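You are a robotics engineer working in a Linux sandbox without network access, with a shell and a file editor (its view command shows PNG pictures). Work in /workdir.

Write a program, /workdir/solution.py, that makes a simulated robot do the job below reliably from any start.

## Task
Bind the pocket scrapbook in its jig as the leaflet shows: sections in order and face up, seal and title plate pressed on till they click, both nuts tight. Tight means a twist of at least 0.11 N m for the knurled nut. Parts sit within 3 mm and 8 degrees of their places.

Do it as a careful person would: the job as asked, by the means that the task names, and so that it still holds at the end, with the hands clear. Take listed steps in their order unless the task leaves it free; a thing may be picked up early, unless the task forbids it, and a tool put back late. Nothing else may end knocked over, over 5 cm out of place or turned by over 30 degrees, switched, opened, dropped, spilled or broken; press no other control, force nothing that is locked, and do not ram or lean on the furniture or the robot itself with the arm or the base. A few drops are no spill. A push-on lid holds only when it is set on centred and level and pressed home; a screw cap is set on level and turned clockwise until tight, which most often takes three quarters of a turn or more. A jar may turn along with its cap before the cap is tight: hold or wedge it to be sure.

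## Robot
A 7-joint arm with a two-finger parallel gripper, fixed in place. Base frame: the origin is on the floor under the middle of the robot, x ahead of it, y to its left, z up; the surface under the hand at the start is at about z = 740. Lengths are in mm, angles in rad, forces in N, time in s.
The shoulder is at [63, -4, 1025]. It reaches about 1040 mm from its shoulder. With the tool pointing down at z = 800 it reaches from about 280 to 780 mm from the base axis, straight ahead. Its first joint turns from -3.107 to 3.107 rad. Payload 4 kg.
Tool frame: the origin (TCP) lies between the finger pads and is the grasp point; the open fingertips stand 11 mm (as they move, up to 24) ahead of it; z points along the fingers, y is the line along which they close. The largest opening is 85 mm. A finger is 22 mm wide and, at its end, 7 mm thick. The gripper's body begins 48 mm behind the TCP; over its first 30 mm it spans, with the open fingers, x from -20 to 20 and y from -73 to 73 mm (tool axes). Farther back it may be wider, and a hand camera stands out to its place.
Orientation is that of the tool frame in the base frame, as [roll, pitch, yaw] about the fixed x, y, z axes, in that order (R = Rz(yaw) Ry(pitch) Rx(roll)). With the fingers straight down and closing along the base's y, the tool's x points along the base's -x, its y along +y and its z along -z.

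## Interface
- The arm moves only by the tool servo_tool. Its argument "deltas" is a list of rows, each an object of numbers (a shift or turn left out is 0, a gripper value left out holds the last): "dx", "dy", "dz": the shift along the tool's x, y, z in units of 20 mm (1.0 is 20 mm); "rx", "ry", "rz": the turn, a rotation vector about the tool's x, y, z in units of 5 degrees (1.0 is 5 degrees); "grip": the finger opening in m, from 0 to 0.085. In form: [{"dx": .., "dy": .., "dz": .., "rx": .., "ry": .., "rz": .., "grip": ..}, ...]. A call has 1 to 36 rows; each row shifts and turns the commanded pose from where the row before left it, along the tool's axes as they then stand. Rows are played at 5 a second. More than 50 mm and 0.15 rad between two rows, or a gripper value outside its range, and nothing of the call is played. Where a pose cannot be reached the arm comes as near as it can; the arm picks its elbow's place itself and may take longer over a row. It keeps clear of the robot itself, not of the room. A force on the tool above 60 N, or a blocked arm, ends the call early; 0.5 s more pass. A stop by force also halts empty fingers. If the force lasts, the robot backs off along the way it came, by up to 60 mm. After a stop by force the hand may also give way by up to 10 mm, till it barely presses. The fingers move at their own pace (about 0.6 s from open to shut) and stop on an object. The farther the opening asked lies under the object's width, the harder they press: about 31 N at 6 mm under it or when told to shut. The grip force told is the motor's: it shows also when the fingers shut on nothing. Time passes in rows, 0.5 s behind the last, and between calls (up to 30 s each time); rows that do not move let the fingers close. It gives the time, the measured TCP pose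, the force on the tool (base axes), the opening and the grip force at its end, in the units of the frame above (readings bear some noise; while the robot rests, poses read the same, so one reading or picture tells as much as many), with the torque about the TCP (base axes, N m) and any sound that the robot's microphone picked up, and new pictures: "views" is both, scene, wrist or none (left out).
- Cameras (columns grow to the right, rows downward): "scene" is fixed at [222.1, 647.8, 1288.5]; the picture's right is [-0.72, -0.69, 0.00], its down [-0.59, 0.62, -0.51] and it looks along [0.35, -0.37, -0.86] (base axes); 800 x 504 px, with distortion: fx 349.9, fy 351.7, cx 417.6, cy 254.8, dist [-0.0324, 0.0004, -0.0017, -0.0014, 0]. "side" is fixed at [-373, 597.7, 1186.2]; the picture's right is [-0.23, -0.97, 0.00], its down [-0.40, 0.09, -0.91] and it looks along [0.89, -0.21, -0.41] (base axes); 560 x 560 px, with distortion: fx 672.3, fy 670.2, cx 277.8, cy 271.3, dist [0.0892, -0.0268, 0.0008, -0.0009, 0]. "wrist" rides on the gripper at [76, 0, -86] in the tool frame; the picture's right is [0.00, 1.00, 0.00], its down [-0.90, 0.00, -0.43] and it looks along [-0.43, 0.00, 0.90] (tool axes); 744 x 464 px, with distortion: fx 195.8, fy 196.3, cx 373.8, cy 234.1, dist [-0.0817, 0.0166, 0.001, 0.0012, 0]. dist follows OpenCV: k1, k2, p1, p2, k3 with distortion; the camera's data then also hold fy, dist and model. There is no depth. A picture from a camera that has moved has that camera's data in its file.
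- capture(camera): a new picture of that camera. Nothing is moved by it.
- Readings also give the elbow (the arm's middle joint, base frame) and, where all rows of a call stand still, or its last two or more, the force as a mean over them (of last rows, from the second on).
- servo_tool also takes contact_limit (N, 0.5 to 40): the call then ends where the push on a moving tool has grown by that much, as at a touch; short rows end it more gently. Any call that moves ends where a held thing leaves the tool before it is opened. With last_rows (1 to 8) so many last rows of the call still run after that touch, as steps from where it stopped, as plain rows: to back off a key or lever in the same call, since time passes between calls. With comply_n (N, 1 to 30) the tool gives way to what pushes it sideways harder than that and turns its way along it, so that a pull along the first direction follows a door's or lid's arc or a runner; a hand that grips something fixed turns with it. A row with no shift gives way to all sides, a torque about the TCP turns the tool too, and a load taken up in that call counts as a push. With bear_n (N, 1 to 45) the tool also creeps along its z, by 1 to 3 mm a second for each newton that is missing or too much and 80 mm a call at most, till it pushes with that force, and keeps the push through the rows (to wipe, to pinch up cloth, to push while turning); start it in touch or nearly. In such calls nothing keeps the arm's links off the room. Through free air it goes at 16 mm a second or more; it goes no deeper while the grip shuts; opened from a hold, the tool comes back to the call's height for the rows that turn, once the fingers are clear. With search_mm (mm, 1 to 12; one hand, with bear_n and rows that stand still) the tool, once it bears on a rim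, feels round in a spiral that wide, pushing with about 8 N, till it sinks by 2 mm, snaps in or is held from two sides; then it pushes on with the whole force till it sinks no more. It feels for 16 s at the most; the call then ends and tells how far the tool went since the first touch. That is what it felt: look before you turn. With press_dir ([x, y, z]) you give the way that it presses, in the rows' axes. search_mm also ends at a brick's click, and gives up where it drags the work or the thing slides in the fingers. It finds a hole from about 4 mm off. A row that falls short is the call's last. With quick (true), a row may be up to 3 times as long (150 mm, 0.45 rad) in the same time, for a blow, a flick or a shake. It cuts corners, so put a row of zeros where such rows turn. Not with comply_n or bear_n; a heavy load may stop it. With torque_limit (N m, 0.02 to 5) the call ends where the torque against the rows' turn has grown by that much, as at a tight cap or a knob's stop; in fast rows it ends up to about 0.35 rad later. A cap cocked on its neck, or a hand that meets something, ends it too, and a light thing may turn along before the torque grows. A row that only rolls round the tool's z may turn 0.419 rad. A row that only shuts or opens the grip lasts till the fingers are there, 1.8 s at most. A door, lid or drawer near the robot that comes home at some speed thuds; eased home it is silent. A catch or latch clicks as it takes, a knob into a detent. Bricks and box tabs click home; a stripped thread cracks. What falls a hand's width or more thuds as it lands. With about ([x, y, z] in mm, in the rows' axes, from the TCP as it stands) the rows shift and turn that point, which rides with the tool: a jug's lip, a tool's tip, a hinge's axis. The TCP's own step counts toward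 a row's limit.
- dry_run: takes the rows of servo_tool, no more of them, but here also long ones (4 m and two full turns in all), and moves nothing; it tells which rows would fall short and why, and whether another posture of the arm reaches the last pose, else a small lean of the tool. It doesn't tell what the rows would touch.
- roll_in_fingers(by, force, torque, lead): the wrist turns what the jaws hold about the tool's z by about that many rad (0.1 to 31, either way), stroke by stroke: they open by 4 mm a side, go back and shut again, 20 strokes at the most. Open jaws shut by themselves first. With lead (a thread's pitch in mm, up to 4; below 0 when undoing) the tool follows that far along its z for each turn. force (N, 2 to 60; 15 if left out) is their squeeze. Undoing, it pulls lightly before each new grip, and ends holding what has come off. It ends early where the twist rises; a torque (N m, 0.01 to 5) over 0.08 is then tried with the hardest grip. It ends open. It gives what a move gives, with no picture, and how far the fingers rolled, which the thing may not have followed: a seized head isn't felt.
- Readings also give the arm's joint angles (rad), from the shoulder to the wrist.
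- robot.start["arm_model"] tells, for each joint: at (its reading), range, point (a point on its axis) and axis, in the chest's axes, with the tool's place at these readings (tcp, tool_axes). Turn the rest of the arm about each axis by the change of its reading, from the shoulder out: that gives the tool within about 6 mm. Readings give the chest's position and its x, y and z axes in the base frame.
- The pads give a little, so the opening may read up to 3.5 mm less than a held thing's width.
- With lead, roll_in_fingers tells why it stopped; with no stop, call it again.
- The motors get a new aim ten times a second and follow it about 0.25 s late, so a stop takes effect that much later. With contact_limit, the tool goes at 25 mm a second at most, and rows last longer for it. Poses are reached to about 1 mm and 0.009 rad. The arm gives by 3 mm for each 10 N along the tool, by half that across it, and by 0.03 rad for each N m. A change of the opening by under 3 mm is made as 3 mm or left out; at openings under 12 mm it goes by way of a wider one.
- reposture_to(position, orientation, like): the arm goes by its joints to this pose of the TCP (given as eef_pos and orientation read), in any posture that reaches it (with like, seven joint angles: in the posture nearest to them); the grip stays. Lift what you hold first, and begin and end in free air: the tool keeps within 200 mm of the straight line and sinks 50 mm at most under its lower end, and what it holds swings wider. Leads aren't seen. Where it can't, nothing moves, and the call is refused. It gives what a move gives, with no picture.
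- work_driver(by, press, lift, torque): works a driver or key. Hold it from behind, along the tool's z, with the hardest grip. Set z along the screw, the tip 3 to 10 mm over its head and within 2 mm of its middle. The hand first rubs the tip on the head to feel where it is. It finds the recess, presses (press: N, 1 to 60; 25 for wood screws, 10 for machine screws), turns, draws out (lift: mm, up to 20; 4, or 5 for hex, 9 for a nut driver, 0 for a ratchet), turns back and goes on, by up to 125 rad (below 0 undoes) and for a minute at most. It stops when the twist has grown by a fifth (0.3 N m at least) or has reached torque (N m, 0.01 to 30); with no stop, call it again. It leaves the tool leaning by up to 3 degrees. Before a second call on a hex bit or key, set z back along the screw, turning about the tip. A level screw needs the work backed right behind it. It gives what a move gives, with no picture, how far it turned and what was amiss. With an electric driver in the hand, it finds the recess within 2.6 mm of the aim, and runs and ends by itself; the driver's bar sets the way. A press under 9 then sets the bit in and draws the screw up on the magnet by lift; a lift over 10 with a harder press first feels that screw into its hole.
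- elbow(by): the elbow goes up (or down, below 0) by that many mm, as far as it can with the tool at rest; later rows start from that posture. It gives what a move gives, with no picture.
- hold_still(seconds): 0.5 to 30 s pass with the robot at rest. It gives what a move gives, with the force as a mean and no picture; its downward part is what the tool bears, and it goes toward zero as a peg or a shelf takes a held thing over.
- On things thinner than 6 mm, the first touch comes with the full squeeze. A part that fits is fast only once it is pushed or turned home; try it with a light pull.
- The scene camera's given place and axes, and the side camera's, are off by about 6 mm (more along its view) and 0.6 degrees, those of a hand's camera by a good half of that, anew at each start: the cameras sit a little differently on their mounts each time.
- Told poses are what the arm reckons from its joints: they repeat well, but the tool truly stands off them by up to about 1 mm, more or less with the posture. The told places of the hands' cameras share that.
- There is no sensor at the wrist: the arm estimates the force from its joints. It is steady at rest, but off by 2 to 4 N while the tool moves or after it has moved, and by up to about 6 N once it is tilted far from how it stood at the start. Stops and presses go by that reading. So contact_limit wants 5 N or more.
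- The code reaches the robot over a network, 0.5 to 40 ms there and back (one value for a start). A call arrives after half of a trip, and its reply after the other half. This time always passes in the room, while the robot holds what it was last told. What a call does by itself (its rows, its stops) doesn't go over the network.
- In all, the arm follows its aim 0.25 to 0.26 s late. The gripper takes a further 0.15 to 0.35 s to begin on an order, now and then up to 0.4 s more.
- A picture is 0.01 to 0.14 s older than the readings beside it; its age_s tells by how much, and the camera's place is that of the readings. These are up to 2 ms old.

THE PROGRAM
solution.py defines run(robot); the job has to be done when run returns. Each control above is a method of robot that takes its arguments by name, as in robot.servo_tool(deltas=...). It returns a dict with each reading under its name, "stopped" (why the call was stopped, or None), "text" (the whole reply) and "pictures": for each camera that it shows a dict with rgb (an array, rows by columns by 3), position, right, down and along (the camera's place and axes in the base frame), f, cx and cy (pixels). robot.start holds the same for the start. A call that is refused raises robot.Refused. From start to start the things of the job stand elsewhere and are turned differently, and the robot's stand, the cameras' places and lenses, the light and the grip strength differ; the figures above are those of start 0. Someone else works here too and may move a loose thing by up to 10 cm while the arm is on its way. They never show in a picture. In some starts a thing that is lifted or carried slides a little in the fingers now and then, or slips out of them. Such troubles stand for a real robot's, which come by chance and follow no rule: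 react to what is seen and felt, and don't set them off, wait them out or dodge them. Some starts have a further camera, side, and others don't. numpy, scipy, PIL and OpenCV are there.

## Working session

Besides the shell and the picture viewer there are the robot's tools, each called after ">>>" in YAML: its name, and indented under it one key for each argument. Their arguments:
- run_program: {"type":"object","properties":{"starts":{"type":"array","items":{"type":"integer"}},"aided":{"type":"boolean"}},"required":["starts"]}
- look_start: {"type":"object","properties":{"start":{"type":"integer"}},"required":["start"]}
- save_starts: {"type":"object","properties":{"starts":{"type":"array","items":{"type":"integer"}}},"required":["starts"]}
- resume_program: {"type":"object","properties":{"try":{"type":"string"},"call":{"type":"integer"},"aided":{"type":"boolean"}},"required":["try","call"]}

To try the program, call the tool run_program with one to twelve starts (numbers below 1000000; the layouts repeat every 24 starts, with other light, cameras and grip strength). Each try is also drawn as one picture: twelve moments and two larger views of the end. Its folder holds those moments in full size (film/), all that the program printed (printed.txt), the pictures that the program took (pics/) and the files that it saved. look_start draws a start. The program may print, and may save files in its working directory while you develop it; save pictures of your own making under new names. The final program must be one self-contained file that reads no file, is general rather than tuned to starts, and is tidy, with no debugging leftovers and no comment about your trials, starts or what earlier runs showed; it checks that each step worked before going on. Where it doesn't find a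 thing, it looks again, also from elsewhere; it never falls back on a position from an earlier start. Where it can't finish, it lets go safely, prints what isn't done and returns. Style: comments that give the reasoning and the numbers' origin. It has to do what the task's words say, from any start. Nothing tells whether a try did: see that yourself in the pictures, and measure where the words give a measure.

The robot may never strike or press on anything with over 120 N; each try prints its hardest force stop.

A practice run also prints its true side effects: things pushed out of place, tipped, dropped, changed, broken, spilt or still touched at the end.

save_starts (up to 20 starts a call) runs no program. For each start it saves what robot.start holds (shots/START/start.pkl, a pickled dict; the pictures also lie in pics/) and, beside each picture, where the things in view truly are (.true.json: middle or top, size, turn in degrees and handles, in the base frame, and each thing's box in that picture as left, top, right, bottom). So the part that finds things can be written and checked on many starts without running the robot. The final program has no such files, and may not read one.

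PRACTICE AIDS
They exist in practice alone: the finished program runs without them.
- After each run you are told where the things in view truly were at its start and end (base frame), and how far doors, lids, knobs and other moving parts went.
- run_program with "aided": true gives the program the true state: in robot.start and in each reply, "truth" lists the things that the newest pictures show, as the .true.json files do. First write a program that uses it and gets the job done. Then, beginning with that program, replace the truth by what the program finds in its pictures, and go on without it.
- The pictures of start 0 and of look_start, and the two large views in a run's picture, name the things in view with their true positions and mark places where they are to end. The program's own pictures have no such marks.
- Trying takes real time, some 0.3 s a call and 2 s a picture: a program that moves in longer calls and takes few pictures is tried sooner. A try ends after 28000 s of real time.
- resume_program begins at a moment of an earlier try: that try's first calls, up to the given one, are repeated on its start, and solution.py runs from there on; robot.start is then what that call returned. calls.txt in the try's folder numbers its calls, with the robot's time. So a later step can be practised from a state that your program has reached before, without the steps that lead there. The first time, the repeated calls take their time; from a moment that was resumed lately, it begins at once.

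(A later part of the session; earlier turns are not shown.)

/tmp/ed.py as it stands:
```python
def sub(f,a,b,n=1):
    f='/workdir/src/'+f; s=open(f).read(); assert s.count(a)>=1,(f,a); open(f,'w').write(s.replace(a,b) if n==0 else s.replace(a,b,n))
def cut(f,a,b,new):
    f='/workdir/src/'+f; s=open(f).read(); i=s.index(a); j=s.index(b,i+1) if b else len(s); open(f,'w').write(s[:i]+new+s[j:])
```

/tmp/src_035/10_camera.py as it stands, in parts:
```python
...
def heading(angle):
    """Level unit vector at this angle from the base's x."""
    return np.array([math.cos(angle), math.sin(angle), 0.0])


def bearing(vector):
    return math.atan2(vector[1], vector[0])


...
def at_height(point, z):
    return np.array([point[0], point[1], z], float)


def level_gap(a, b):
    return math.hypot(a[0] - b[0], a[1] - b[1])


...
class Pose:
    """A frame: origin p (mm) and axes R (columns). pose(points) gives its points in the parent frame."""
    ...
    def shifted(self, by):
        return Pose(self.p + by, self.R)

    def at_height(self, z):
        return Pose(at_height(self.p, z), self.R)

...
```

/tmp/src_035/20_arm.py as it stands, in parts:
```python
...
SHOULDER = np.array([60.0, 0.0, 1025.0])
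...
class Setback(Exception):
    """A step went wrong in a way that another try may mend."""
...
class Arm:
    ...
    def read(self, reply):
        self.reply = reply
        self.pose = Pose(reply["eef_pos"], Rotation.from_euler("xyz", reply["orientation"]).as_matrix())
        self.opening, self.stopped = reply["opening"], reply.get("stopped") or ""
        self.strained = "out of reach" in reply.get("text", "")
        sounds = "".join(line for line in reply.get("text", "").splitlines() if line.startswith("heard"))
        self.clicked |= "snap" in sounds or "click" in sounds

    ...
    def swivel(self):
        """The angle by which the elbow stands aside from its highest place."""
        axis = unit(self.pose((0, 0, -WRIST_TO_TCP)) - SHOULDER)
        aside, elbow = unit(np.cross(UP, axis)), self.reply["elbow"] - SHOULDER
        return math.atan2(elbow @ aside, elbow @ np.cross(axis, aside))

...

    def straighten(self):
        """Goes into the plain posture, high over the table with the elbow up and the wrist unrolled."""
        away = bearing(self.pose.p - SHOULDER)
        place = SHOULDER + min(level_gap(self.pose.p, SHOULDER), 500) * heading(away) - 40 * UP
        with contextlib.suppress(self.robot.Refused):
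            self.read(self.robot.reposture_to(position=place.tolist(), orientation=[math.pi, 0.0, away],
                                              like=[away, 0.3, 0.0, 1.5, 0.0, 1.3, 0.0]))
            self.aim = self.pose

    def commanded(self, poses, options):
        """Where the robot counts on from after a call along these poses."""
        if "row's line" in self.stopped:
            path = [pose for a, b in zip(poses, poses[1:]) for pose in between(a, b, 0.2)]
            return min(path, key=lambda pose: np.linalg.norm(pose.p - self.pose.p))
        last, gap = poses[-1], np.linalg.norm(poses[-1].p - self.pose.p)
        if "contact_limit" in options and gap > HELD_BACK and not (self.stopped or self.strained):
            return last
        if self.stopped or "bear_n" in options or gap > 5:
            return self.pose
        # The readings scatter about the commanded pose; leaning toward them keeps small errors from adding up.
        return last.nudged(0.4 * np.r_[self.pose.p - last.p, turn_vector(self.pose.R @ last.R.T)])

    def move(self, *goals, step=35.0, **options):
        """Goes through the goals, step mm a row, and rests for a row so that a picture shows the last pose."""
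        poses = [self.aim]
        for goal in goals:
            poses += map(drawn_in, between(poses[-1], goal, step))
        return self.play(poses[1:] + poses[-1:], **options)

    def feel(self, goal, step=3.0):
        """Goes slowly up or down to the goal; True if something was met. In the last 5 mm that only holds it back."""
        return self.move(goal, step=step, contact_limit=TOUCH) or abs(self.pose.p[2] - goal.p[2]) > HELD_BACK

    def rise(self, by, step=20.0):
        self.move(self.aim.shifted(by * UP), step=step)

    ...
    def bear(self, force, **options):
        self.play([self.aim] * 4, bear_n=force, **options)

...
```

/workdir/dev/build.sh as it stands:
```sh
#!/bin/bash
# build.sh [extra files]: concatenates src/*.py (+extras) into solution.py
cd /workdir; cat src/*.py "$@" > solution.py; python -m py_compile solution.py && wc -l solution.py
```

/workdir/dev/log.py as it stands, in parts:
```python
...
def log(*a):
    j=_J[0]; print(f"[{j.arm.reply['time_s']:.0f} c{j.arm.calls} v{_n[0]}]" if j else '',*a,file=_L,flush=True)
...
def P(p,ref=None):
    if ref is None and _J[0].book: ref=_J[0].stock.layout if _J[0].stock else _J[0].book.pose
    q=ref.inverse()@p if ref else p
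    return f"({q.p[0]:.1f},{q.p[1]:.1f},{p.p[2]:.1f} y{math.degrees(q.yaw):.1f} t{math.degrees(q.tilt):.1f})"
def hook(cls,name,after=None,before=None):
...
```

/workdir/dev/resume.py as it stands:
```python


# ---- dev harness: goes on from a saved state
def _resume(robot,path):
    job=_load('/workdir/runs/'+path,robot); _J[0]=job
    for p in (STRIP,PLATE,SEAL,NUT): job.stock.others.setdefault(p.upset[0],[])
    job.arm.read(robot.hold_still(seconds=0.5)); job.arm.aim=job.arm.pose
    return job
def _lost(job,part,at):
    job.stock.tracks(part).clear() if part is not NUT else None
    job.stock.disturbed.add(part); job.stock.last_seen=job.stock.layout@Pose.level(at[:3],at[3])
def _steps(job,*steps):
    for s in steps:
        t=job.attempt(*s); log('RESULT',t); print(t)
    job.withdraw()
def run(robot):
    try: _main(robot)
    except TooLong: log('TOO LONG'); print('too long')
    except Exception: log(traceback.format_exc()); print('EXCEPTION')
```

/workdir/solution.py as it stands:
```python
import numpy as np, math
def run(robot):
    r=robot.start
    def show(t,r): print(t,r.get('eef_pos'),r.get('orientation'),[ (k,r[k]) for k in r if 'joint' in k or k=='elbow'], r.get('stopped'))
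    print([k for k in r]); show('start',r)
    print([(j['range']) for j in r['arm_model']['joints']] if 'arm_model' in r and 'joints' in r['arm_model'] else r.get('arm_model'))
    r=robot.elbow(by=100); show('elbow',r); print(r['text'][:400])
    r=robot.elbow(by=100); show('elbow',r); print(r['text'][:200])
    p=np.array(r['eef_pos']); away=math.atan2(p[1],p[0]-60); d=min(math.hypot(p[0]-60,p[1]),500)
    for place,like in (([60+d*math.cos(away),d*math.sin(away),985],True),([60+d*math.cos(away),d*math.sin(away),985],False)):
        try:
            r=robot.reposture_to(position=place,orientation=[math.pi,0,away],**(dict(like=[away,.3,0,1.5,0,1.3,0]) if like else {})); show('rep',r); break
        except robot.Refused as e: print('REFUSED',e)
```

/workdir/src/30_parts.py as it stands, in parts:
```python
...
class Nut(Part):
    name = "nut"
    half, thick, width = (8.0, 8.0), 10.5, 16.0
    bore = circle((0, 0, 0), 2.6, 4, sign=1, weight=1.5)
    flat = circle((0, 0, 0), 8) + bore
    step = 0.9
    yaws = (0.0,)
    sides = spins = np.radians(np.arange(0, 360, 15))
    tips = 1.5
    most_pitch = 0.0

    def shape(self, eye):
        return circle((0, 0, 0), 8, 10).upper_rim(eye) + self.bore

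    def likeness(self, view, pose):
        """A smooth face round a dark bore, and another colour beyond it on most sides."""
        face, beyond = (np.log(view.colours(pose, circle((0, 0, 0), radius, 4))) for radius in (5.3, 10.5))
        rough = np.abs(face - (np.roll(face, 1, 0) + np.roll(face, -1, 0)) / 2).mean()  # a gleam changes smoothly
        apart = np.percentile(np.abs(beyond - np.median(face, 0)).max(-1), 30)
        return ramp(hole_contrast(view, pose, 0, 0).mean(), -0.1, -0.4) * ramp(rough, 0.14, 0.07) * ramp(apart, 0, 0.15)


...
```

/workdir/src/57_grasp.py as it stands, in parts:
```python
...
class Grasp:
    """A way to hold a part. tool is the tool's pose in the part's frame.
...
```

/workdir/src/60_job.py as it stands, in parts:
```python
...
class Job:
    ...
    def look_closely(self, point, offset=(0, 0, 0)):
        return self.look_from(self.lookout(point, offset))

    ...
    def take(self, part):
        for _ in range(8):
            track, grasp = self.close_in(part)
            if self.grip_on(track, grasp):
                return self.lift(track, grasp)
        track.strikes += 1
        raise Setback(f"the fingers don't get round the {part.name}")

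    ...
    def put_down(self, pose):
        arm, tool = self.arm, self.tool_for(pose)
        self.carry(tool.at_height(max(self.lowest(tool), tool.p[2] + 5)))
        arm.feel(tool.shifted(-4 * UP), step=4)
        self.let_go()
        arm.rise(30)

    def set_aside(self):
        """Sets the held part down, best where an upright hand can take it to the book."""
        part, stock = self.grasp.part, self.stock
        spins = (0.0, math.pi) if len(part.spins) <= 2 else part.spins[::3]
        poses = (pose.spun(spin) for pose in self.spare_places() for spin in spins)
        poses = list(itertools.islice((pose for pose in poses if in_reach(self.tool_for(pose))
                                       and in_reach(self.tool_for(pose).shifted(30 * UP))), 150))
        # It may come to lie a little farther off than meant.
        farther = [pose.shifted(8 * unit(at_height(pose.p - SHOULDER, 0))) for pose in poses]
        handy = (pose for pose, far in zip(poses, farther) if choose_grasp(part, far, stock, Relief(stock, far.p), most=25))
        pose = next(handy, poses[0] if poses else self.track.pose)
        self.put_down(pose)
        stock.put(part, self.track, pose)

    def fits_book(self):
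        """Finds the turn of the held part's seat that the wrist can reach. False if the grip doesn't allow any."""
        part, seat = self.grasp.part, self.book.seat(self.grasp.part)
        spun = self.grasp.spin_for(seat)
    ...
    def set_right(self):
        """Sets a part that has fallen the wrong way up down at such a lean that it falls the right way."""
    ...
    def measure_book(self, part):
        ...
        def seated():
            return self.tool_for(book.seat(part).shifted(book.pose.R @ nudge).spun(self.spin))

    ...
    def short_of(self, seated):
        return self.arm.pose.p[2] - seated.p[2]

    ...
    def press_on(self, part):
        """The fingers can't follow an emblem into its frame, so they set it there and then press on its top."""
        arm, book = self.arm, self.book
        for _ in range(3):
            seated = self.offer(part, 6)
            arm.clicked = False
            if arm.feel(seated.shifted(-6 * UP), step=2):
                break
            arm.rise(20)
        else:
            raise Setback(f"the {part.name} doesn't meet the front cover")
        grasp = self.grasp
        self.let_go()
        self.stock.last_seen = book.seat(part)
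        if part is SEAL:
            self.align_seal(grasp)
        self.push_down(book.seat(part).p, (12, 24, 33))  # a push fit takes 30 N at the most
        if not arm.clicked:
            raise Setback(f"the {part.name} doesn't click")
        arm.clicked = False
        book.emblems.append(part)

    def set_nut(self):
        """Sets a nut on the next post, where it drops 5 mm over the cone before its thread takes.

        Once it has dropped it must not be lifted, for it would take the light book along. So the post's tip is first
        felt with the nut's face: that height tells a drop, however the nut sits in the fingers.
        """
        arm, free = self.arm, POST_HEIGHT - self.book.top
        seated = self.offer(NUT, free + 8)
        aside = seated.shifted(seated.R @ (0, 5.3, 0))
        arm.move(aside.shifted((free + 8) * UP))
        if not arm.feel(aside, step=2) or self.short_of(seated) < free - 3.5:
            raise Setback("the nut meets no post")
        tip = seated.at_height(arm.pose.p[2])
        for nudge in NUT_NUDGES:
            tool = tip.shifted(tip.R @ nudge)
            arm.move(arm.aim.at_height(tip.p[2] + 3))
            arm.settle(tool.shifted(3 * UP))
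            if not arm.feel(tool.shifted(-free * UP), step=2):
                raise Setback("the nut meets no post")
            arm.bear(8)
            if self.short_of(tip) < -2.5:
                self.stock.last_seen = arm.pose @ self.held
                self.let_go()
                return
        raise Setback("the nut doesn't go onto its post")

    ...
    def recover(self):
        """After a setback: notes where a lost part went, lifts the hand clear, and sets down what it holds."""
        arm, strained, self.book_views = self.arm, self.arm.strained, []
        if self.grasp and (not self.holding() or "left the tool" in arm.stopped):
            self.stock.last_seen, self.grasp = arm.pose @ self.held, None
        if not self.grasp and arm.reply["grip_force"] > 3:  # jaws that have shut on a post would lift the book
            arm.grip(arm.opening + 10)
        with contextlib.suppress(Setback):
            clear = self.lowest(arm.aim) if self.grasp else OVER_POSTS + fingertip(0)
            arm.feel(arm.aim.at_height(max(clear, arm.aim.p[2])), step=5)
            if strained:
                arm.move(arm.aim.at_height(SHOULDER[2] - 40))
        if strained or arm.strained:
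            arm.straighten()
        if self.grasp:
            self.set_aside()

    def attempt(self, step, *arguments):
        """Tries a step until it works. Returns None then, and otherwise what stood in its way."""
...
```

>>> resume_program:
  try: "044_start218"
  call: 657

```text
start 218: the program ran to its end; ended at 932 s after 4 calls; force stops 0; side effects: tj seal is still touched; picture: runs/045_start218/film.png
truly, at the start (base frame, mm): binding jig middle [425.0, 470.0, 751.0], turned 0.0 degrees; back cover middle [272.0, 334.0, 783.0], turned 172.0 degrees; road map section middle [628.0, 545.0, 753.0], turned 14.0 degrees; marbled section middle [71.0, 354.0, 753.0], turned -7.0 degrees; ledger section middle [667.0, 410.0, 753.0], turned 18.0 degrees; bus ticket section middle [264.0, 468.0, 753.0], turned -9.0 degrees; postage section middle [713.0, 569.0, 753.0], turned 14.0 degrees; music section middle [158.0, 342.0, 753.0], turned -7.0 degrees; blue patterned section middle [544.0, 520.0, 753.0], turned 18.0 degrees; moth section middle [90.0, 492.0, 753.0], turned -9.0 degrees; dictionary section middle [751.0, 434.0, 753.0], turned 14.0 degrees; shell section middle [177.0, 480.0, 753.0], turned -7.0 degrees; front cover middle [582.0, 386.0, 753.0], turned 16.0 degrees; brass spine strip middle [392.0, 591.0, 752.0], turned 102.0 degrees; bee seal medallion middle [396.0, 309.0, 754.0], turned -13.0 degrees; title plate middle [459.0, 295.0, 753.0], turned -13.0 degrees
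truly, at the end (base frame, mm): binding jig middle [425.0, 470.0, 751.0], turned 0.0 degrees; back cover middle [425.0, 470.0, 789.0], turned 0.0 degrees; road map section middle [425.0, 470.0, 763.0], turned 0.0 degrees; marbled section middle [425.0, 471.0, 767.0], turned 0.0 degrees; ledger section middle [425.0, 470.0, 772.0], turned 0.0 degrees; bus ticket section middle [425.0, 470.0, 776.0], turned -1.0 degrees; postage section middle [426.0, 470.0, 781.0], turned 0.0 degrees; music section middle [426.0, 470.0, 785.0], turned 0.0 degrees; blue patterned section middle [426.0, 470.0, 789.0], turned 0.0 degrees; moth section middle [426.0, 471.0, 794.0], turned 0.0 degrees; dictionary section middle [426.0, 471.0, 798.0], turned 0.0 degrees; shell section middle [426.0, 471.0, 803.0], turned 0.0 degrees; front cover middle [426.0, 471.0, 807.0], turned 0.0 degrees; brass spine strip middle [392.0, 591.0, 752.0], turned 102.0 degrees; bee seal medallion middle [298.0, 356.0, 964.0], turned 75.0 degrees; title plate middle [435.0, 495.0, 811.0], turned 0.0 degrees
['stopped', 'text', 'time_s', 'eef_pos', 'orientation', 'force', 'ft_torque', 'opening', 'grip_force', 'joint angles', 'elbow', 'chest position', 'chest axes', 'taken', 'pictures', 'arm_model']
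start [297.0, 355.1, 787.5] [3.142, -0.006, 0.01] [('joint angles', [1.758, 1.122, 1.384, 1.943, 1.939, -1.246, -3.049]), ('elbow', [-1.2, 377.1, 1201.0])] None
{'at': [1.17059, 0.3358, -0.08063, 1.55526, 0.02793, 1.25, 1.88583], 'range': [[-3.05433, 3.05433], [-2.19911, 2.19911], [-3.05433, 3.05433], [0.03491, 2.53073], [-3.05433, 3.05433], [-2.04204, 2.04204], [-3.05433, 3.05433]], 'point': [[60.0, 0.0, -128.4], [64.9, -2.1, 0.0], [97.8, 59.3, 198.6], [118.8, 125.1, 397.4], [174.1, 315.3, 332.2], [205.1, 411.0, 299.0], [205.1, 411.3, 131.5]], 'axis': [[0.0, 0.0, 1.0], [-0.921, 0.3896, 0.0], [-0.1283, -0.3034, -0.9442], [-0.9476, 0.3183, 0.0265], [-0.2944, -0.9027, 0.3138], [-0.9507, 0.3101, 0.0], [-0.0005, -0.0015, 1.0]], 'slides': [False, False, False, False, False, False, False], 'tcp': [205.1, 411.5, -10.5], 'tool_axes': [[-1.0, 0.0003, -0.0005], [0.0003, 1.0, 0.0015], [0.0005, 0.0015, -1.0]]}
elbow [296.9, 355.0, 787.6] [3.142, -0.006, 0.01] [('joint angles', [1.758, 1.122, 1.382, 1.943, 1.939, -1.246, -3.051]), ('elbow', [-1.0, 377.0, 1202.0])] None
time_s: 928.9
eef_pos: [296.9, 355.0, 787.6]
orientation: [3.142, -0.006, 0.01]
force: [-1.1, -1.3, -0.7]
ft_torque: [0.06, -0.3, 0.02]
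opening: 27.9
grip_force: 23.9
joint angles: [1.758, 1.122, 1.382, 1.943, 1.939, -1.246, -3.051]
elbow: [-1.0, 377.0, 1202.0]
out of reach, approached as far as the arm can: row 1
chest position: [0.1, -0.1, 1024.7]
chest axes: [[1.0, 0.0, 0.0], [0.0, 1.0, 0.0], [
elbow [296.9, 354.9, 787.5] [3.142, -0.006, 0.01] [('joint angles', [1.758, 1.122, 1.382, 1.943, 1.939, -1.246, -3.051]), ('elbow', [-1.0, 377.0, 1202.0])] None
time_s: 929.7
eef_pos: [296.9, 354.9, 787.5]
orientation: [3.142, -0.006, 0.01]
force: [-1.1, -1.3, -0.8]
ft_torque: [0.06, -0.3, 0.02]
opening: 27.9
grip_force: 23.4
joint angles: [1.758, 1.122, 1.38
REFUSED it found no way there; nothing moved
rep [297.1, 354.8, 984.8] [-3.141, 0.003, 0.979] [('joint angles', [1.833, 0.693, 1.464, 1.676, 2.447, -1.426, -2.438]), ('elbow', [0.1, 267.1, 1344.9])] None
```

```bash
cd /workdir; cat > /tmp/m.py <<'E'
def _flip(job,part,lean=None):
    form=part.upset[0]; job.take(part); side=job.grasp.side
    job.grasp=Grasp(form,side,0,0,0,5)
    if lean: old=form.lean; form.lean=lean
    job.set_right()
    if lean: form.lean=old
def _main(robot):
    job=_resume(robot,'035_start218/state%d.pkl'%570); job.measure_book(SEAL)
    hook(Arm,'read',lambda r,self,reply:log('   J',np.array(reply['joint angles']),P(self.pose),round(self.swivel(),2)))
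    _flip(job,SEAL)
    job.look_closely(job.stock.last_seen.p)
    job.take(SEAL)
    job.set_right()
    job.look_closely(job.stock.last_seen.p)
E
bash dev/build.sh dev/log.py dev/resume.py /tmp/m.py
```

```text
2670 solution.py
```

>>> resume_program:
  try: "035_start218"
  call: 570

```text
start 218: the program ran to its end; ended at 910 s after 74 calls; force stops 0; side effects: none; picture: runs/046_start218/film.png
truly, at the start (base frame, mm): binding jig middle [425.0, 470.0, 751.0], turned 0.0 degrees; back cover middle [272.0, 334.0, 783.0], turned 172.0 degrees; road map section middle [628.0, 545.0, 753.0], turned 14.0 degrees; marbled section middle [71.0, 354.0, 753.0], turned -7.0 degrees; ledger section middle [667.0, 410.0, 753.0], turned 18.0 degrees; bus ticket section middle [264.0, 468.0, 753.0], turned -9.0 degrees; postage section middle [713.0, 569.0, 753.0], turned 14.0 degrees; music section middle [158.0, 342.0, 753.0], turned -7.0 degrees; blue patterned section middle [544.0, 520.0, 753.0], turned 18.0 degrees; moth section middle [90.0, 492.0, 753.0], turned -9.0 degrees; dictionary section middle [751.0, 434.0, 753.0], turned 14.0 degrees; shell section middle [177.0, 480.0, 753.0], turned -7.0 degrees; front cover middle [582.0, 386.0, 753.0], turned 16.0 degrees; brass spine strip middle [392.0, 591.0, 752.0], turned 102.0 degrees; bee seal medallion middle [396.0, 309.0, 754.0], turned -13.0 degrees; title plate middle [459.0, 295.0, 753.0], turned -13.0 degrees
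truly, at the end (base frame, mm): binding jig middle [425.0, 470.0, 751.0], turned 0.0 degrees; back cover middle [425.0, 470.0, 789.0], turned 0.0 degrees; road map section middle [425.0, 470.0, 763.0], turned 0.0 degrees; marbled section middle [425.0, 471.0, 767.0], turned 0.0 degrees; ledger section middle [425.0, 470.0, 772.0], turned 0.0 degrees; bus ticket section middle [425.0, 470.0, 776.0], turned -1.0 degrees; postage section middle [426.0, 470.0, 781.0], turned 0.0 degrees; music section middle [426.0, 470.0, 785.0], turned 0.0 degrees; blue patterned section middle [426.0, 470.0, 789.0], turned 0.0 degrees; moth section middle [426.0, 471.0, 794.0], turned 0.0 degrees; dictionary section middle [426.0, 471.0, 798.0], turned 0.0 degrees; shell section middle [426.0, 471.0, 803.0], turned 0.0 degrees; front cover middle [426.0, 471.0, 807.0], turned 0.0 degrees; brass spine strip middle [392.0, 591.0, 752.0], turned 102.0 degrees; bee seal medallion middle [248.0, 322.0, 747.0], turned 63.0 degrees; title plate middle [435.0, 495.0, 811.0], turned 0.0 degrees
```

```bash
cd /workdir; grep " J \|roomy\|elbow\|SET" runs/046_start218/log.txt | cut -c1-150 | tail -62
```

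```text
[808 c577 v2]    J [ 1.21  0.54  0.5   1.88 -0.36  0.81 -0.74] (-90.3,-146.6,855.6 y-12.7 t0.2) 0.24
[810 c579 v3]    J [ 1.03  0.69  0.44  1.81 -0.41  0.74 -0.59] (-29.0,-162.2,804.7 y-13.1 t0.1) 0.26
[811 c581 v4]    J [ 1.03  0.69  0.44  1.81 -0.41  0.74 -0.6 ] (-28.6,-161.2,805.0 y-13.1 t0.0) 0.26
[812 c582 v4]    J [ 1.02  0.71  0.42  1.82 -0.43  0.7  -0.58] (-28.8,-161.0,789.8 y-13.1 t0.1) 0.26
[814 c583 v4]    J [ 1.01  0.74  0.41  1.83 -0.45  0.67 -0.57] (-28.8,-160.6,775.2 y-13.1 t0.1) 0.25
[814 c584 v4]    J [ 1.01  0.74  0.41  1.83 -0.45  0.67 -0.57] (-28.8,-161.6,775.4 y-13.1 t0.0) 0.25
[816 c585 v4]    J [ 1.01  0.74  0.4   1.83 -0.44  0.67 -0.56] (-28.8,-161.5,775.4 y-12.7 t0.0) 0.25
[817 c587 v5]    J [ 1.02  0.72  0.41  1.82 -0.43  0.69 -0.58] (-28.9,-161.3,787.7 y-12.6 t0.0) 0.25
[817 c587 v5]  SET RIGHT
[817 c587 v5]   roomy (-180.5,-140.5,750.0 y60.9 t0.0) tool (-180.4,-140.4,767.4 y61.2 t0.0) 0.0
[820 c588 v5]    J [ 1.13  0.58  0.09  2.08 -0.1   0.48  0.1 ] (-180.9,-139.9,787.3 y61.2 t0.3) 0.03
[822 c589 v5]    J [ 1.12  0.63  0.08  2.09 -0.1   0.43  0.11] (-180.4,-140.2,768.4 y61.2 t0.3) 0.03
[823 c590 v5]    J [ 1.12  0.63  0.08  2.09 -0.1   0.43  0.11] (-180.4,-140.2,768.4 y61.2 t0.3) 0.03
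[824 c591 v5]    J [ 1.13  0.56  0.09  2.07 -0.09  0.52  0.09] (-180.7,-140.0,798.3 y61.2 t0.3) 0.03
[826 c592 v5]    J [ 1.11  1.02  0.1   1.28 -0.07  1.54  0.06] (-171.5,-124.6,798.8 y60.5 t39.9) 0.06
[827 c593 v5]    J [ 1.11  1.03  0.1   1.29 -0.07  1.52  0.06] (-173.2,-127.3,790.6 y60.5 t39.9) 0.06
[830 c594 v5]    J [ 1.11  1.05  0.09  1.32 -0.06  1.47  0.06] (-175.9,-133.1,768.8 y61.1 t39.9) 0.05
[831 c595 v5]    J [ 1.11  1.05  0.09  1.32 -0.06  1.47  0.06] (-176.2,-133.1,770.0 y61.1 t39.9) 0.05
[832 c596 v5]    J [ 1.11  1.05  0.09  1.32 -0.06  1.47  0.06] (-176.2,-133.1,769.9 y61.1 t39.9) 0.05
[833 c598 v6]    J [ 1.11  1.02  0.09  1.32 -0.06  1.5   0.06] (-176.2,-133.2,788.5 y61.1 t39.9) 0.05
[833 c598 v6]   roomy (-180.5,-140.5,770.9 y-59.1 t66.6) tool (-170.1,-158.0,771.4 y121.4 t73.6) 63.0
[841 c599 v6]    J [-0.5   1.45 -1.06  2.27  0.74  0.16  1.16] (-170.5,-154.3,787.9 y113.5 t59.4) -1.14
[843 c600 v6]    J [-0.65  1.84 -1.21  2.05  0.67  0.6   1.45] (-169.7,-157.5,780.1 y119.6 t73.4) -1.53
[844 c601 v6]    J [-0.65  1.87 -1.2   2.04  0.69  0.62  1.48] (-170.3,-158.3,767.3 y121.6 t73.3) -1.53
[846 c602 v6]    J [-0.65  1.88 -1.2   2.03  0.68  0.62  1.49] (-170.3,-158.3,767.3 y122.1 t73.8) -1.54
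[847 c603 v6]    J [-0.65  1.82 -1.24  2.07  0.65  0.61  1.44] (-170.1,-158.1,797.5 y122.2 t73.8) -1.53
[848 c604 v6]    J [-0.63  1.72 -1.34  2.13  0.58  0.59  1.36] (-170.7,-157.8,852.5 y122.1 t73.7) -1.53
[852 c605 v6]    J [ 0.38  0.4  -0.72  2.15  0.39  0.73  0.2 ] (-180.3,-210.3,871.3 y90.0 t0.1) -0.3
[854 c607 v7]    J [ 0.38  0.4  -0.72  2.15  0.39  0.72  0.2 ] (-180.3,-210.4,871.3 y90.0 t0.1) -0.3
[856 c609 v8]    J [ 0.43  0.29 -0.77  2.31  0.34  0.65  0.11] (-240.8,-235.5,870.8 y90.0 t0.1) -0.25
[858 c611 v9]    J [ 0.36  0.5  -0.68  1.99  0.43  0.81  0.29] (-120.2,-185.9,870.5 y90.0 t0.1) -0.35
[861 c613 v10]    J [ 0.75  0.37 -0.78  1.99  0.33  0.91 -0.13] (-290.3,-129.3,917.9 y89.9 t0.1) -0.31
[864 c615 v11]    J [ 0.61  0.4  -0.54  2.21  0.35  0.61 -0.37] (-207.3,-203.4,847.6 y59.9 t0.3) -0.24
[866 c617 v12]    J [ 0.74  0.61 -0.42  2.07  0.46  0.56 -0.45] (-177.4,-146.8,797.1 y59.9 t0.2) -0.26
[867 c619 v13]    J [ 0.74  0.61 -0.42  2.07  0.46  0.56 -0.45] (-177.4,-146.8,797.1 y59.9 t0.2) -0.26
[868 c620 v13]    J [ 0.76  0.64 -0.39  2.08  0.49  0.52 -0.47] (-176.5,-146.2,782.1 y59.9 t0.2) -0.25
[870 c621 v13]    J [ 0.79  0.67 -0.36  2.09  0.51  0.47 -0.49] (-177.1,-145.7,767.0 y60.0 t0.2) -0.24
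[871 c622 v13]    J [ 0.78  0.67 -0.36  2.09  0.51  0.47 -0.49] (-176.9,-146.8,768.0 y60.0 t0.2) -0.24
[872 c623 v13]    J [ 0.78  0.67 -0.36  2.09  0.51  0.47 -0.49] (-176.3,-146.2,768.5 y60.0 t0.2) -0.25
[874 c625 v14]    J [ 0.75  0.62 -0.4   2.08  0.48  0.53 -0.46] (-176.3,-146.4,787.8 y60.0 t0.2) -0.25
[874 c625 v14]  SET RIGHT
[874 c625 v14]   roomy (-180.5,-140.5,750.0 y-59.1 t0.0) tool (-180.2,-139.8,767.5 y60.8 t0.2) -0.0
[875 c626 v14]    J [ 0.77  0.63 -0.41  2.06  0.48  0.53 -0.46] (-180.5,-140.0,787.4 y61.1 t0.1) -0.26
[877 c627 v14]    J [ 0.8   0.67 -0.36  2.08  0.51  0.48 -0.48] (-180.1,-139.6,768.1 y61.1 t0.1) -0.25
[878 c628 v14]    J [ 0.8   0.67 -0.36  2.08  0.51  0.48 -0.48] (-180.1,-139.6,768.1 y61.1 t0.1) -0.25
[880 c629 v14]    J [ 0.76  0.61 -0.42  2.06  0.46  0.56 -0.44] (-180.4,-139.2,798.1 y61.1 t0.1) -0.26
[881 c630 v14]    J [ 0.85  1.07 -0.42  1.26  0.28  1.58 -0.24] (-172.3,-125.0,798.7 y61.1 t40.1) -0.4
[882 c631 v14]    J [ 0.85  1.08 -0.42  1.27  0.28  1.56 -0.24] (-172.6,-127.4,789.8 y61.1 t40.1) -0.39
[885 c632 v14]    J [ 0.85  1.11 -0.41  1.3   0.29  1.51 -0.25] (-176.1,-132.9,768.8 y60.9 t40.1) -0.39
[886 c633 v14]    J [ 0.85  1.11 -0.41  1.3   0.29  1.51 -0.25] (-176.1,-133.0,769.9 y61.1 t40.1) -0.39
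[887 c634 v14]    J [ 0.85  1.11 -0.41  1.3   0.29  1.51 -0.25] (-176.1,-133.0,769.8 y61.1 t40.1) -0.39
[888 c636 v15]    J [ 0.85  1.07 -0.41  1.31  0.28  1.54 -0.24] (-176.0,-133.4,788.7 y61.1 t40.1) -0.39
[888 c636 v15]   roomy (-180.5,-140.5,770.4 y43.8 t66.6) tool (-170.0,-157.9,771.0 y121.3 t73.3) 63.0
[896 c637 v15]    J [-0.08  0.95 -0.56  2.39  1.4  -0.42  0.24] (-171.0,-152.9,795.2 y109.0 t49.8) -0.48
[900 c638 v15]    J [-0.15  1.26 -0.41  2.06  2.15 -0.86 -0.09] (-170.0,-158.0,780.5 y121.0 t73.2) -0.45
[902 c639 v15]    J [-0.15  1.3  -0.4   2.04  2.15 -0.86 -0.07] (-169.8,-158.0,766.7 y121.0 t73.2) -0.46
[903 c640 v15]    J [-0.15  1.3  -0.4   2.04  2.15 -0.86 -0.07] (-169.8,-158.0,766.8 y121.0 t73.2) -0.46
[904 c641 v15]    J [-0.15  1.22 -0.42  2.08  2.14 -0.88 -0.11] (-169.6,-158.1,796.7 y121.0 t73.2) -0.45
[905 c642 v15]    J [-0.16  1.07 -0.45  2.14  2.13 -0.93 -0.19] (-170.3,-157.4,852.3 y121.0 t73.2) -0.42
[910 c643 v15]    J [ 1.37  0.32  0.52  2.19  2.89 -0.69 -2.25] (-180.9,-210.7,870.4 y89.8 t0.1) 0.16
```

```bash
cd /workdir; python - <<'E'
import sys; sys.path.insert(0,'/tmp')
from ed import *
cut('20_arm.py','    def straighten(self):','    def commanded(self','''    def flipped(self):
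        """Whether the wrist has bent over backward, as it may while the hand leans far."""
        return self.reply["joint angles"][5] < 0

    def straighten(self):
        """Goes into the plain posture, high over the table with the elbow up and the wrist unrolled."""
        away = bearing(self.pose.p - SHOULDER)
        stretched = (515, 240, -1.24, (-0.2, 0.0, 2.0, 0.0, 0.1, 0.0))  # the only way back for a flipped wrist
        plain = (min(level_gap(self.pose.p, SHOULDER), 500), -40, 0.0, (0.3, 0.0, 1.5, 0.0, 1.3, 0.0))
        for out, up, pitch, joints in (stretched, plain) if self.flipped() else (plain,):
            place = SHOULDER + out * heading(away) + up * UP
            with contextlib.suppress(self.robot.Refused):
                self.read(self.robot.reposture_to(position=place.tolist(), orientation=[math.pi, pitch, away],
                                                  like=[away, *joints]))
                self.aim = self.pose

''')
sub('60_job.py','''        self.put_down(pose)
        self.stock.last_seen = pose

''','''        self.put_down(pose)
        self.stock.last_seen = pose
        self.arm.rise(120)
        self.arm.straighten()

''')
sub('60_job.py','''        arm, strained, self.book_views = self.arm, self.arm.strained, []''','''        arm, strained, self.book_views = self.arm, self.arm.strained or self.arm.flipped(), []''')
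sub('60_job.py','''            if not arm.feel(tool.shifted(-free * UP), step=2):
                raise Setback("the nut meets no post")
            arm.bear(8)
            if self.short_of(tip) < -2.5:''','''            if arm.feel(tool.shifted(-free * UP), step=2):
                arm.bear(8)
            if self.short_of(tip) < -8:  # both ends look alike, but wrong way up it slides right down the post
                arm.move(arm.aim.at_height(tip.p[2] + 5), step=3)
                self.set_right()
                raise Setback("the nut's thread doesn't take")
            if self.short_of(tip) < -2.5:''')
sub('60_job.py','''            if arm.feel(seated.shifted(-6 * UP), step=2):
                break
            arm.rise(20)''','''            if arm.feel(seated.shifted(-12 * UP), step=2):
                break
            arm.rise(26)''')
sub('30_parts.py','''    tips = 1.5
    most_pitch = 0.0
''','''    tips = 1.5
    most_pitch = 0.0
    lean = (0.0, 1.25)  # it stays up to 0.99, and mostly tumbles on over its side
''')
E
sed -n 1,175p src/30_parts.py; sed -n 485,545p src/30_parts.py
```

```text
# ---------------------------------------------------------------- the parts
# Sizes are measured on the kit. Each part's frame lies in the middle of its top face: x runs across the book,
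# away from the spine, and y along the spine, toward the book's head.

TABLE, RACK_FLOOR, TRAY, RAILS, JIG_TOP = 740.0, 743.0, 746.0, 751.0, 758.0
POSTS = np.array([(-19.0, 35.0, 0.0), (-19.0, -35.0, 0.0)])
POST_HEIGHT = 63.0  # over the back cover's underside; the last 4 mm are a cone
BRACKET_HEIGHT = 4.8

JIG_PLATE = rectangle((50, 75), z=-0.8, piece=15)  # its rounded edge shows a little under the top
BRACKET = ((28.6, 54.7), (14.7, 54.7), (14.7, 62.7), (36.6, 62.7), (36.6, 36.7), (28.6, 36.7))
JIG_BRACKETS = joined(polygon([(sx * x, sy * y) for x, y in BRACKET], z=BRACKET_HEIGHT, sign=1)
                      for sx in (-1, 1) for sy in (-1, 1))

# Spreads for a fit (x, y, z in mm; roll, pitch, yaw in rad).
LYING = (4, 4, 4, 0.03, 0.03, 0.1)  # from one picture, which tells little of a tilt
ASKEW = (4, 4, 8, 0.12, 0.12, 0.1)
FLAT = (2, 2, 0.3, 0.002, 0.002, 0.1)  # on a surface of known height
JUST_GRIPPED = (1, 1, 0.5, 0.015, 0.015, 0.03)
UNMOVED = (0.4, 0.4, 0.3, 0.003, 0.003, 0.005)
SWINGS = (-0.14, -0.07, 0.07, 0.14)  # rad; each step moves a board's end by what a nearby search takes in
NEARBY = (3, 2, 1.5)  # pixels; a search so short doesn't stray onto the edges of things beneath


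def jig_shape(eye):
    return JIG_BRACKETS.silhouette(eye, BRACKET_HEIGHT) + JIG_PLATE.upper_rim(eye)


def posts_shape(eye, low, high):
    return joined(rod(eye, post, low, high, 2.4, piece=5) for post in POSTS)


def holes(x):
    return joined(circle((x, y, 0), 2.9, 4, weight=1.5) for y in POSTS[:, 1])


def either_way(*values):
    return (0, *(sign * value for value in values for sign in (1, -1)))


def best(fits):
    return max(fits, key=lambda fit: fit.quality)


def hole_contrast(view, pose, x, y):
    """A hole's colour against the face round it, as a logarithm."""
    hole, face = (view.colours(pose, circle((x, y, 0), radius, 2)) for radius in (1.0, 5.3))
    return np.log(hole.mean(0) / np.median(face, 0))


def brassiness(face, beyond, spared):
    """From 0 to 1. Brass has much less blue in it than the wood or table beyond, of which so many percent are spared."""
    blue, round_about = np.percentile(face[:, 2] / face[:, 0], 40), np.percentile(beyond[:, 2] / beyond[:, 0], spared)
    return ramp(blue / round_about, 0.95, 0.7) * ramp(np.median(face[:, 1] / face[:, 0]), 0.4, 0.55)


class Part:
    """A kind of loose part: how it is seen and how it is held."""

    name = ""
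    half, thick = (0.0, 0.0), 0.0
    place = (0.0, 0.0)  # in the book's frame
    flat = None  # its outline from above
    step = 1.3  # mm a pixel when a picture is searched for it; about what the hand camera gives from 250 mm
    yaws = half_turn(3)  # 1.5 degrees off moves a board's corner by one such pixel
    flips = (0.0,)  # turns that the flat outline doesn't tell apart but the full shape does
    twins = (0.0,)  # turns that pictures from afar don't tell apart
    spins = (0.0,)  # turns that make no difference to the part at all
    least = 0.5  # the quality from which a fit is believed
    upset = ()  # its form when it has fallen the wrong way up
    lean = None  # of such a form: the turn (about the jaws' length, about their line) from which it falls back
    perches = True  # whether it can come to rest on the book
    tipping_rolls = (0.2, 0.4, 0.6, 0.9)  # rad; a fit finds its way from half the step between them
    rests = ((RAILS, 2.0), (RACK_FLOOR, 1.5), (TABLE, 2.0))  # usual heights, and from how near each is taken as true
    sides = (math.pi / 2, -math.pi / 2)  # where the hand camera may point, in the part's frame
    grip_at = (0.0, 0.0)
    width = 0.0  # between the jaws
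    slack = 7.0  # between each open jaw and the part
    tips = -4.5  # the fingertips' height over the part's underside, where there is room for that
    stands = 0.0  # what stands up from its top face
    shifts = (0.0,)  # of the grip along the jaws
    rolls = (0.0,)  # degrees by which the jaws may stand askew to the part's sides
    most_level_roll = 4.0  # for a part that lies level; one finger then stands 4 mm lower on a board than the other
    most_pitch, most_roll = 6.0, 2.0  # degrees that the hand may lean when it sets the part in the book
    most_shift = 12.0  # the gripper's links are 40 mm wide, and have to go between the posts

    @property
    def small(self):
        """One picture tells neither the distance nor the tilt of a small part."""
        return max(self.half) < 20

    @property
    def spacing(self):
        """Sightings nearer together than this are of the same thing."""
        return max(min(self.half), 6.0)

    def shape(self, eye):
        return self.flat.upper_rim(eye)

    def shapes(self):
        return [self.shape]

    def tint(self, view):
        return view

    def likeness(self, view, pose):
        """From 0 to 1: whether the colours at this pose are the part's. Edges alone fit many things."""
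        return 1.0

    def fit(self, views, guess, sigma, reaches=(5, 3, 2, 1.5)):
        tinted = [self.tint(view) for view in views]
        fit = max((Fit(tinted, shape, guess, sigma, reaches) for shape in self.shapes()), key=lambda fit: fit.support)
        outlined = fit.support * min(1.0, fit.shown / 0.8)
        fit.quality = outlined * max(self.likeness(view, fit.pose) for view in views)
        fit.edges_alone = outlined - 0.2
        return fit

    def match(self, views, guess):
        return best(self.fit(views, guess.spun(flip), FLAT if self.small else LYING) for flip in self.flips)

    def hinged(self, pose):
        """Poses that keep one edge where pose has it, and swing the opposite one up or down."""
        for axis, angles in ((0, self.tipping_rolls), (1, (0.15, 0.3, 0.45))):
            for way, angle in itertools.product((-1, 1), either_way(*angles)[1:]):
                edge = way * self.half[axis] * heading(axis * math.pi / 2)
                yield pose @ swing(edge, angle * heading((1 - axis) * math.pi / 2))

    def aslant(self, views, pose):
        """The best fit of a part that leans on something, from a level pose that has caught some of its edges."""
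        return best(self.fit(views, guess.spun(flip), ASKEW) for guess in self.hinged(pose) for flip in self.flips)

    def distinct(self, fits, eye):
        """The best fit in each direction from the eye, best first."""
        kept = []
        for fit in sorted(fits, key=lambda fit: -fit.quality):
            if all(level_gap(fit.pose.along_sight(eye, k.pose.p[2]).p, k.pose.p) > self.spacing for k in kept):
                kept.append(fit)
        return kept

    def sightings(self, view, centre, half, rests, known, fallen):
        """Fits of this part in a square of the picture. rests are heights it may lie on, known are earlier poses."""
        fits = [self.fit([view], pose, FLAT if self.small else LYING) for pose in known]
        for fit in fits:  # glare or shade may hide the colours by which it was known before
            fit.quality = max(fit.quality, fit.edges_alone)
        for rest in rests:
            plan = Plan(self.tint(view), at_height(centre, rest + self.thick), half, self.step)
            guesses = plan.matches(self.flat, self.yaws, 0.3, self.spacing)
            fits += [self.match([view], guess) for guess in guesses]
        if fallen and not self.small:
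            doubtful = [fit for fit in self.distinct(fits, view.camera.p) if fit.quality < 0.75]
            nearest = sorted(doubtful, key=lambda fit: level_gap(fit.pose.p, centre) / 300 - fit.quality)
            fits += [self.aslant([view], fit.pose) for fit in nearest[:4]]
        return [fit for fit in fits if fit.quality > self.least + 0.25 * fit.pose.tilt]  # a free tilt fits more things

    def nearest(self, pose, other):
        """Of the poses that look the same as pose, the one turned most like other."""
        return min((pose.spun(turned) for turned in self.twins), key=lambda p: abs(wrap(p.yaw - other.yaw)))

    def centred(self, view, pose):
        return pose

    def resting(self, pose):
        """The height of its top, if it lies about flat on one of its usual rests."""
        flat = pose.tilt < np.interp(sum(self.half), (40, 80), (0.1, 0.04))  # the smaller, the less sure its tilt
        tops = [rest + self.thick for rest, within in self.rests if flat and abs(pose.p[2] - self.thick - rest) < within]
        return tops[0] if tops else None

    def locate(self, views, guess):
        """The full pose from two pictures, the first from about straight above."""
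        tilts = [0.12 if reach > 20 else 0.03 for reach in self.half[::-1]]  # a short side shows no tilt
        sigma, eye = (4, 4, 4, *tilts, 0.1), views[0].camera.p
        if self.small:
            above = self.centred(views[0], self.fit(views[:1], guess, FLAT).pose)
    def shape(self, eye):
        return rectangle(self.half, sign=1).silhouette(eye, self.thick)

    def tint(self, view):
        """Brass shows dark, and the rails of the racks vanish."""
        share = (view.rgb[..., 2:] + 8) / (view.rgb[..., :1] + 8)
        return view.recoloured(np.repeat(300 * np.clip(share, 0.1, 0.7), 3, -1))

    def fit(self, views, guess, sigma, reaches=(5, 3, 2, 1.5)):
        """Its lean is left free, and then left out: jaws that take it by its top edge set it upright."""
        fit = super().fit(views, guess, (*sigma[:4], 8 * sigma[4], sigma[5]), reaches)
        fit.pose = Pose.level(fit.pose.p, fit.pose.yaw)
        return fit

    def match(self, views, guess):
        return best(self.fit(views, guess @ Pose((aside, 0, 0), turn((0, roll, 0))), LYING)
                    for aside, roll in itertools.product(either_way(8), either_way(0.5)))

    def likeness(self, view, pose):
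        """It is known by the face that is turned to the eye; from above, neither is in sight."""
        way = np.sign(pose.local(view.camera.p)[0])
        face = pose @ Pose((way * self.half[0], 0, -self.thick / 2), turn((0, way * math.pi / 2, 0)))
        return max(STRIP.likeness(view, face), 0.35)


class FaceDown(Part):
    """An emblem that shows its plain brass back."""

    step = 0.9
    slack, tips = Emblem.slack, Emblem.tips
    least = 0.55
    lean = (0.0, 1.98)  # on its edge it stays up to 1.8

    def __init__(self, emblem, outline, spins):
        self.name, self.half, self.thick, self.width = f"overturned {emblem.name}", emblem.half, emblem.thick, emblem.width
        self.outline, self.flat, self.yaws = outline, outline(0), emblem.yaws
        self.twins = self.spins = self.sides = spins

    def likeness(self, view, pose):
        """Brass that ends on all sides, unlike the strip, and has no bore, unlike a nut."""
        rgb = cv2.GaussianBlur(view.plan(pose, np.multiply(self.half, 0.7), 1.0)[0].clip(0) + 8, (0, 0), 0.7)
        grey = np.log(rgb.mean(-1))
        rough = np.abs(grey - cv2.GaussianBlur(grey, (0, 0), 2)).max()
        return brassiness(rgb.reshape(-1, 3), view.colours(pose, self.outline(3)), 6) * ramp(rough, 0.3, 0.15)


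BACK, STRIP, PLATE, SEAL, NUT = BackCover(), Strip(), Plate(), Seal(), Nut()
STRIP.upset, NUT.upset = (StripOnEdge(),), (TippedNut(),)
PLATE.upset = (FaceDown(PLATE, lambda margin: rectangle(np.add(PLATE.half, margin), piece=4, trim=1), PLATE.twins),)
SEAL.upset = (FaceDown(SEAL, lambda margin: circle((0, 0, 0), SEAL.half[0] + margin, 16), NUT.spins),)
# In the leaflet's order.
BOARDS = [Section(name + " section") for name in (
    "road map", "marbled", "ledger", "bus ticket", "postage", "music", "blue patterned", "moth", "dictionary",
    "shell")] + [FrontCover("front cover")]
```

```bash
cd /workdir; for r in 033_start178 034_start206 034_start208; do echo $r; grep -B6 -A3 "meets no post" runs/$r/log.txt | cut -c1-170; done; cat > /tmp/m.py <<'E'
def _flip(job,part,lean=None):
    form=part.upset[0]; job.take(part); side=job.grasp.side
    job.grasp=Grasp(form,side,0,0,0,5)
    job.set_right()
def _main(robot):
    job=_resume(robot,'035_start218/state%d.pkl'%570); job.measure_book(SEAL)
    hook(Arm,'straighten',lambda r,self:log('   J',np.array(self.reply['joint angles'])),lambda self:log('   J0',np.array(self.reply['joint angles'])))
    _flip(job,SEAL)
    _steps(job,(job.press_on,SEAL),(job.thread,STRIP))
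    job.take(NUT); job.set_right()
    _steps(job,(job.screw_on_nut,),(job.screw_on_nut,))
E
bash dev/build.sh dev/log.py dev/resume.py /tmp/m.py
```

```text
033_start178
[811 c619 v187]  REFIND BOOK
[816 c624 v189]   search (-0.5,0.8,757.9 y0.6 t0.0) 0.74 1.0
[824 c626 v190]   hold MOVED [ 0.29 -0.04 -5.86] [ 0.19  0.05 -0.1 ] seen [ 0.26 -1.74 -5.65] sup 0.18 0.41 op 15.9
[824 c626 v190]   bookfit 1 [ 0.7  -1.09] -0.5 sup 0.73 shown 0.44
[829 c630 v190]   offer (0, 0, 0) (-19.9,35.8,858.8 y75.8 t0.6) goal (-19.9,35.9,842.7 y75.7 t0.2)
[832 c632 v190]   feel set_nut False above goal 0.2 side [0.61 0.13] F [0.9, -0.1, 0.4]
[832 c632 v190] SETBACK the nut meets no post
[832 c632 v190]  recover NoneType (-19.6,36.5,842.9 y75.8 t0.1) 15.9
[843 c635 v190]   feel put_down False above goal 0.3 side [-0.08 -0.16] F [-0.6, -0.1, -0.6]
[845 c637 v190]  SET ASIDE at (-125.1,20.2,753.5 y-0.8 t0.0)
034_start206
[687 c546 v171]   hold [-0.03  0.1  -0.02] [0.64 0.27 0.01] seen [-0.31  0.91  0.14] sup 0.85 0.84 op 16.0
[690 c549 v172]   bookfit 1 [-0.87 -0.14] 0.4 sup 0.62 shown 0.44
[697 c551 v173]   hold [-0.03  0.1  -0.02] [0.64 0.27 0.01] seen [-0.31  0.91  0.14] sup 0.74 0.79 op 16.0
[697 c551 v173]   bookfit 1 [-0.27  1.43] -0.3 sup 0.73 shown 0.5
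[702 c555 v173]   offer (0, 0, 0) (-18.6,35.3,852.8 y75.5 t0.7) goal (-18.9,35.4,836.8 y75.6 t0.7)
[705 c557 v173]   feel set_nut False above goal 4.9 side [ 0.26 -0.17] F [-2.3, 2.3, 4.1]
[705 c557 v173] SETBACK the nut meets no post
[705 c557 v173]  recover NoneType (-18.9,35.7,841.7 y75.5 t1.1) 16.0
[715 c560 v173]   feel put_down True above goal 4.9 side [-0.09  0.5 ] F [-0.9, -0.3, 0.0]
[718 c562 v173]  SET ASIDE at (-122.7,3.6,753.5 y45.0 t0.0)
034_start208
[665 c515 v168]   hold MOVED [-0.15 -0.15 -0.02] [-0.1   0.06  0.2 ] seen [-1.47 -1.15  0.24] sup 0.92 0.89 op 15.9
[666 c517 v169]   bookfit 1 [-0.82 -0.61] -0.1 sup 0.8 shown 0.16
[672 c519 v170]   hold [-0.15 -0.15 -0.02] [-0.1   0.06  0.2 ] seen [-1.47 -1.15  0.24] sup 0.86 0.86 op 15.9
[672 c519 v170]   bookfit 1 [0.5  1.54] 0.7 sup 0.61 shown 0.37
[673 c520 v170]   offer (0, 0, 0) (-18.8,35.3,852.9 y60.0 t0.1) goal (-18.6,35.4,836.8 y59.9 t0.1)
[677 c522 v170]   feel set_nut False above goal 4.3 side [0.07 0.4 ] F [0.6, -1.9, 5.2]
[677 c522 v170] SETBACK the nut meets no post
[677 c522 v170]  recover NoneType (-18.5,35.8,841.1 y60.0 t0.1) 15.9
[686 c525 v170]   feel put_down True above goal 4.2 side [0.21 0.28] F [-0.2, -1.2, 1.1]
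[689 c527 v170]  SET ASIDE at (106.9,-6.0,753.5 y2.3 t0.0)
2680 solution.py
```

>>> resume_program:
  try: "035_start218"
  call: 570

```text
start 218: the program ran to its end; ended at 819 s after 18 calls; force stops 0; side effects: none; picture: runs/047_start218/film.png
truly, at the start (base frame, mm): binding jig middle [425.0, 470.0, 751.0], turned 0.0 degrees; back cover middle [272.0, 334.0, 783.0], turned 172.0 degrees; road map section middle [628.0, 545.0, 753.0], turned 14.0 degrees; marbled section middle [71.0, 354.0, 753.0], turned -7.0 degrees; ledger section middle [667.0, 410.0, 753.0], turned 18.0 degrees; bus ticket section middle [264.0, 468.0, 753.0], turned -9.0 degrees; postage section middle [713.0, 569.0, 753.0], turned 14.0 degrees; music section middle [158.0, 342.0, 753.0], turned -7.0 degrees; blue patterned section middle [544.0, 520.0, 753.0], turned 18.0 degrees; moth section middle [90.0, 492.0, 753.0], turned -9.0 degrees; dictionary section middle [751.0, 434.0, 753.0], turned 14.0 degrees; shell section middle [177.0, 480.0, 753.0], turned -7.0 degrees; front cover middle [582.0, 386.0, 753.0], turned 16.0 degrees; brass spine strip middle [392.0, 591.0, 752.0], turned 102.0 degrees; bee seal medallion middle [396.0, 309.0, 754.0], turned -13.0 degrees; title plate middle [459.0, 295.0, 753.0], turned -13.0 degrees
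truly, at the end (base frame, mm): binding jig middle [425.0, 470.0, 751.0], turned 0.0 degrees; back cover middle [425.0, 470.0, 789.0], turned 0.0 degrees; road map section middle [425.0, 470.0, 763.0], turned 0.0 degrees; marbled section middle [425.0, 471.0, 767.0], turned 0.0 degrees; ledger section middle [425.0, 470.0, 772.0], turned 0.0 degrees; bus ticket section middle [425.0, 470.0, 776.0], turned -1.0 degrees; postage section middle [426.0, 470.0, 781.0], turned 0.0 degrees; music section middle [426.0, 470.0, 785.0], turned 0.0 degrees; blue patterned section middle [426.0, 470.0, 789.0], turned 0.0 degrees; moth section middle [426.0, 471.0, 794.0], turned 0.0 degrees; dictionary section middle [426.0, 471.0, 798.0], turned 0.0 degrees; shell section middle [426.0, 471.0, 803.0], turned 0.0 degrees; front cover middle [426.0, 471.0, 807.0], turned 0.0 degrees; brass spine strip middle [392.0, 591.0, 752.0], turned 102.0 degrees; bee seal medallion middle [335.0, 317.0, 743.0], turned 23.0 degrees; title plate middle [435.0, 495.0, 811.0], turned 0.0 degrees
EXCEPTION
```

```bash
cd /workdir; wc -l runs/047_start218/log.txt; grep "==\| J\|roomy\|elbow\|SET\|RESULT\|HEARD\|set_nut\|grasp\|roll \|STOP" runs/047_start218/log.txt | cut -c1-150 | head -90
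```

```text
39 runs/047_start218/log.txt
[811 c581 v4]  grasp seal (-28.8,-161.4,758.0 y-13.0 t0.0) side 0 lean [0. 0.] roll -56 cover 6.5 open 38 at [0. 0.] doubt 4.0
[817 c587 v5]  SET RIGHT
[817 c587 v5]   roomy (-180.5,-140.5,750.0 y60.9 t0.0) tool (-180.5,-140.4,767.8 y60.9 t0.2) 0.0
[819 c588 v5] STOP stopped in row 9: the held thing left the tool; the commanded pose is now the measured one (-120.0,-148.5,787.9 y31.2 t0.2) [-0.5, 
[819 c588 v5] SETBACK stopped in row 9: the held thing left the tool; the commanded pose is now the measured one
```

```bash
cd /workdir; cat > /tmp/m.py <<'E'
def _main(robot):
    job=_resume(robot,'035_start218/state%d.pkl'%570); job.measure_book(SEAL)
    hook(Arm,'straighten',lambda r,self:log('   J',np.array(self.reply['joint angles'])),lambda self:log('   J0',np.array(self.reply['joint angles'])))
    def flip(part):
        job.take(part)
        if job.grasp.part is part:
            if part is not NUT: job.grasp=Grasp(part.upset[0],job.grasp.side,0,0,0,5)
            job.set_right()
        else: job.set_aside()
    job.attempt(flip,SEAL); job.stock.last_seen=job.stock.layout@Pose((-180,-140,-8))
    _steps(job,(job.press_on,SEAL),(job.thread,STRIP))
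    flip(NUT)
    _steps(job,(job.screw_on_nut,),(job.screw_on_nut,))
E
bash dev/build.sh dev/log.py dev/resume.py /tmp/m.py
```

```text
2682 solution.py
```

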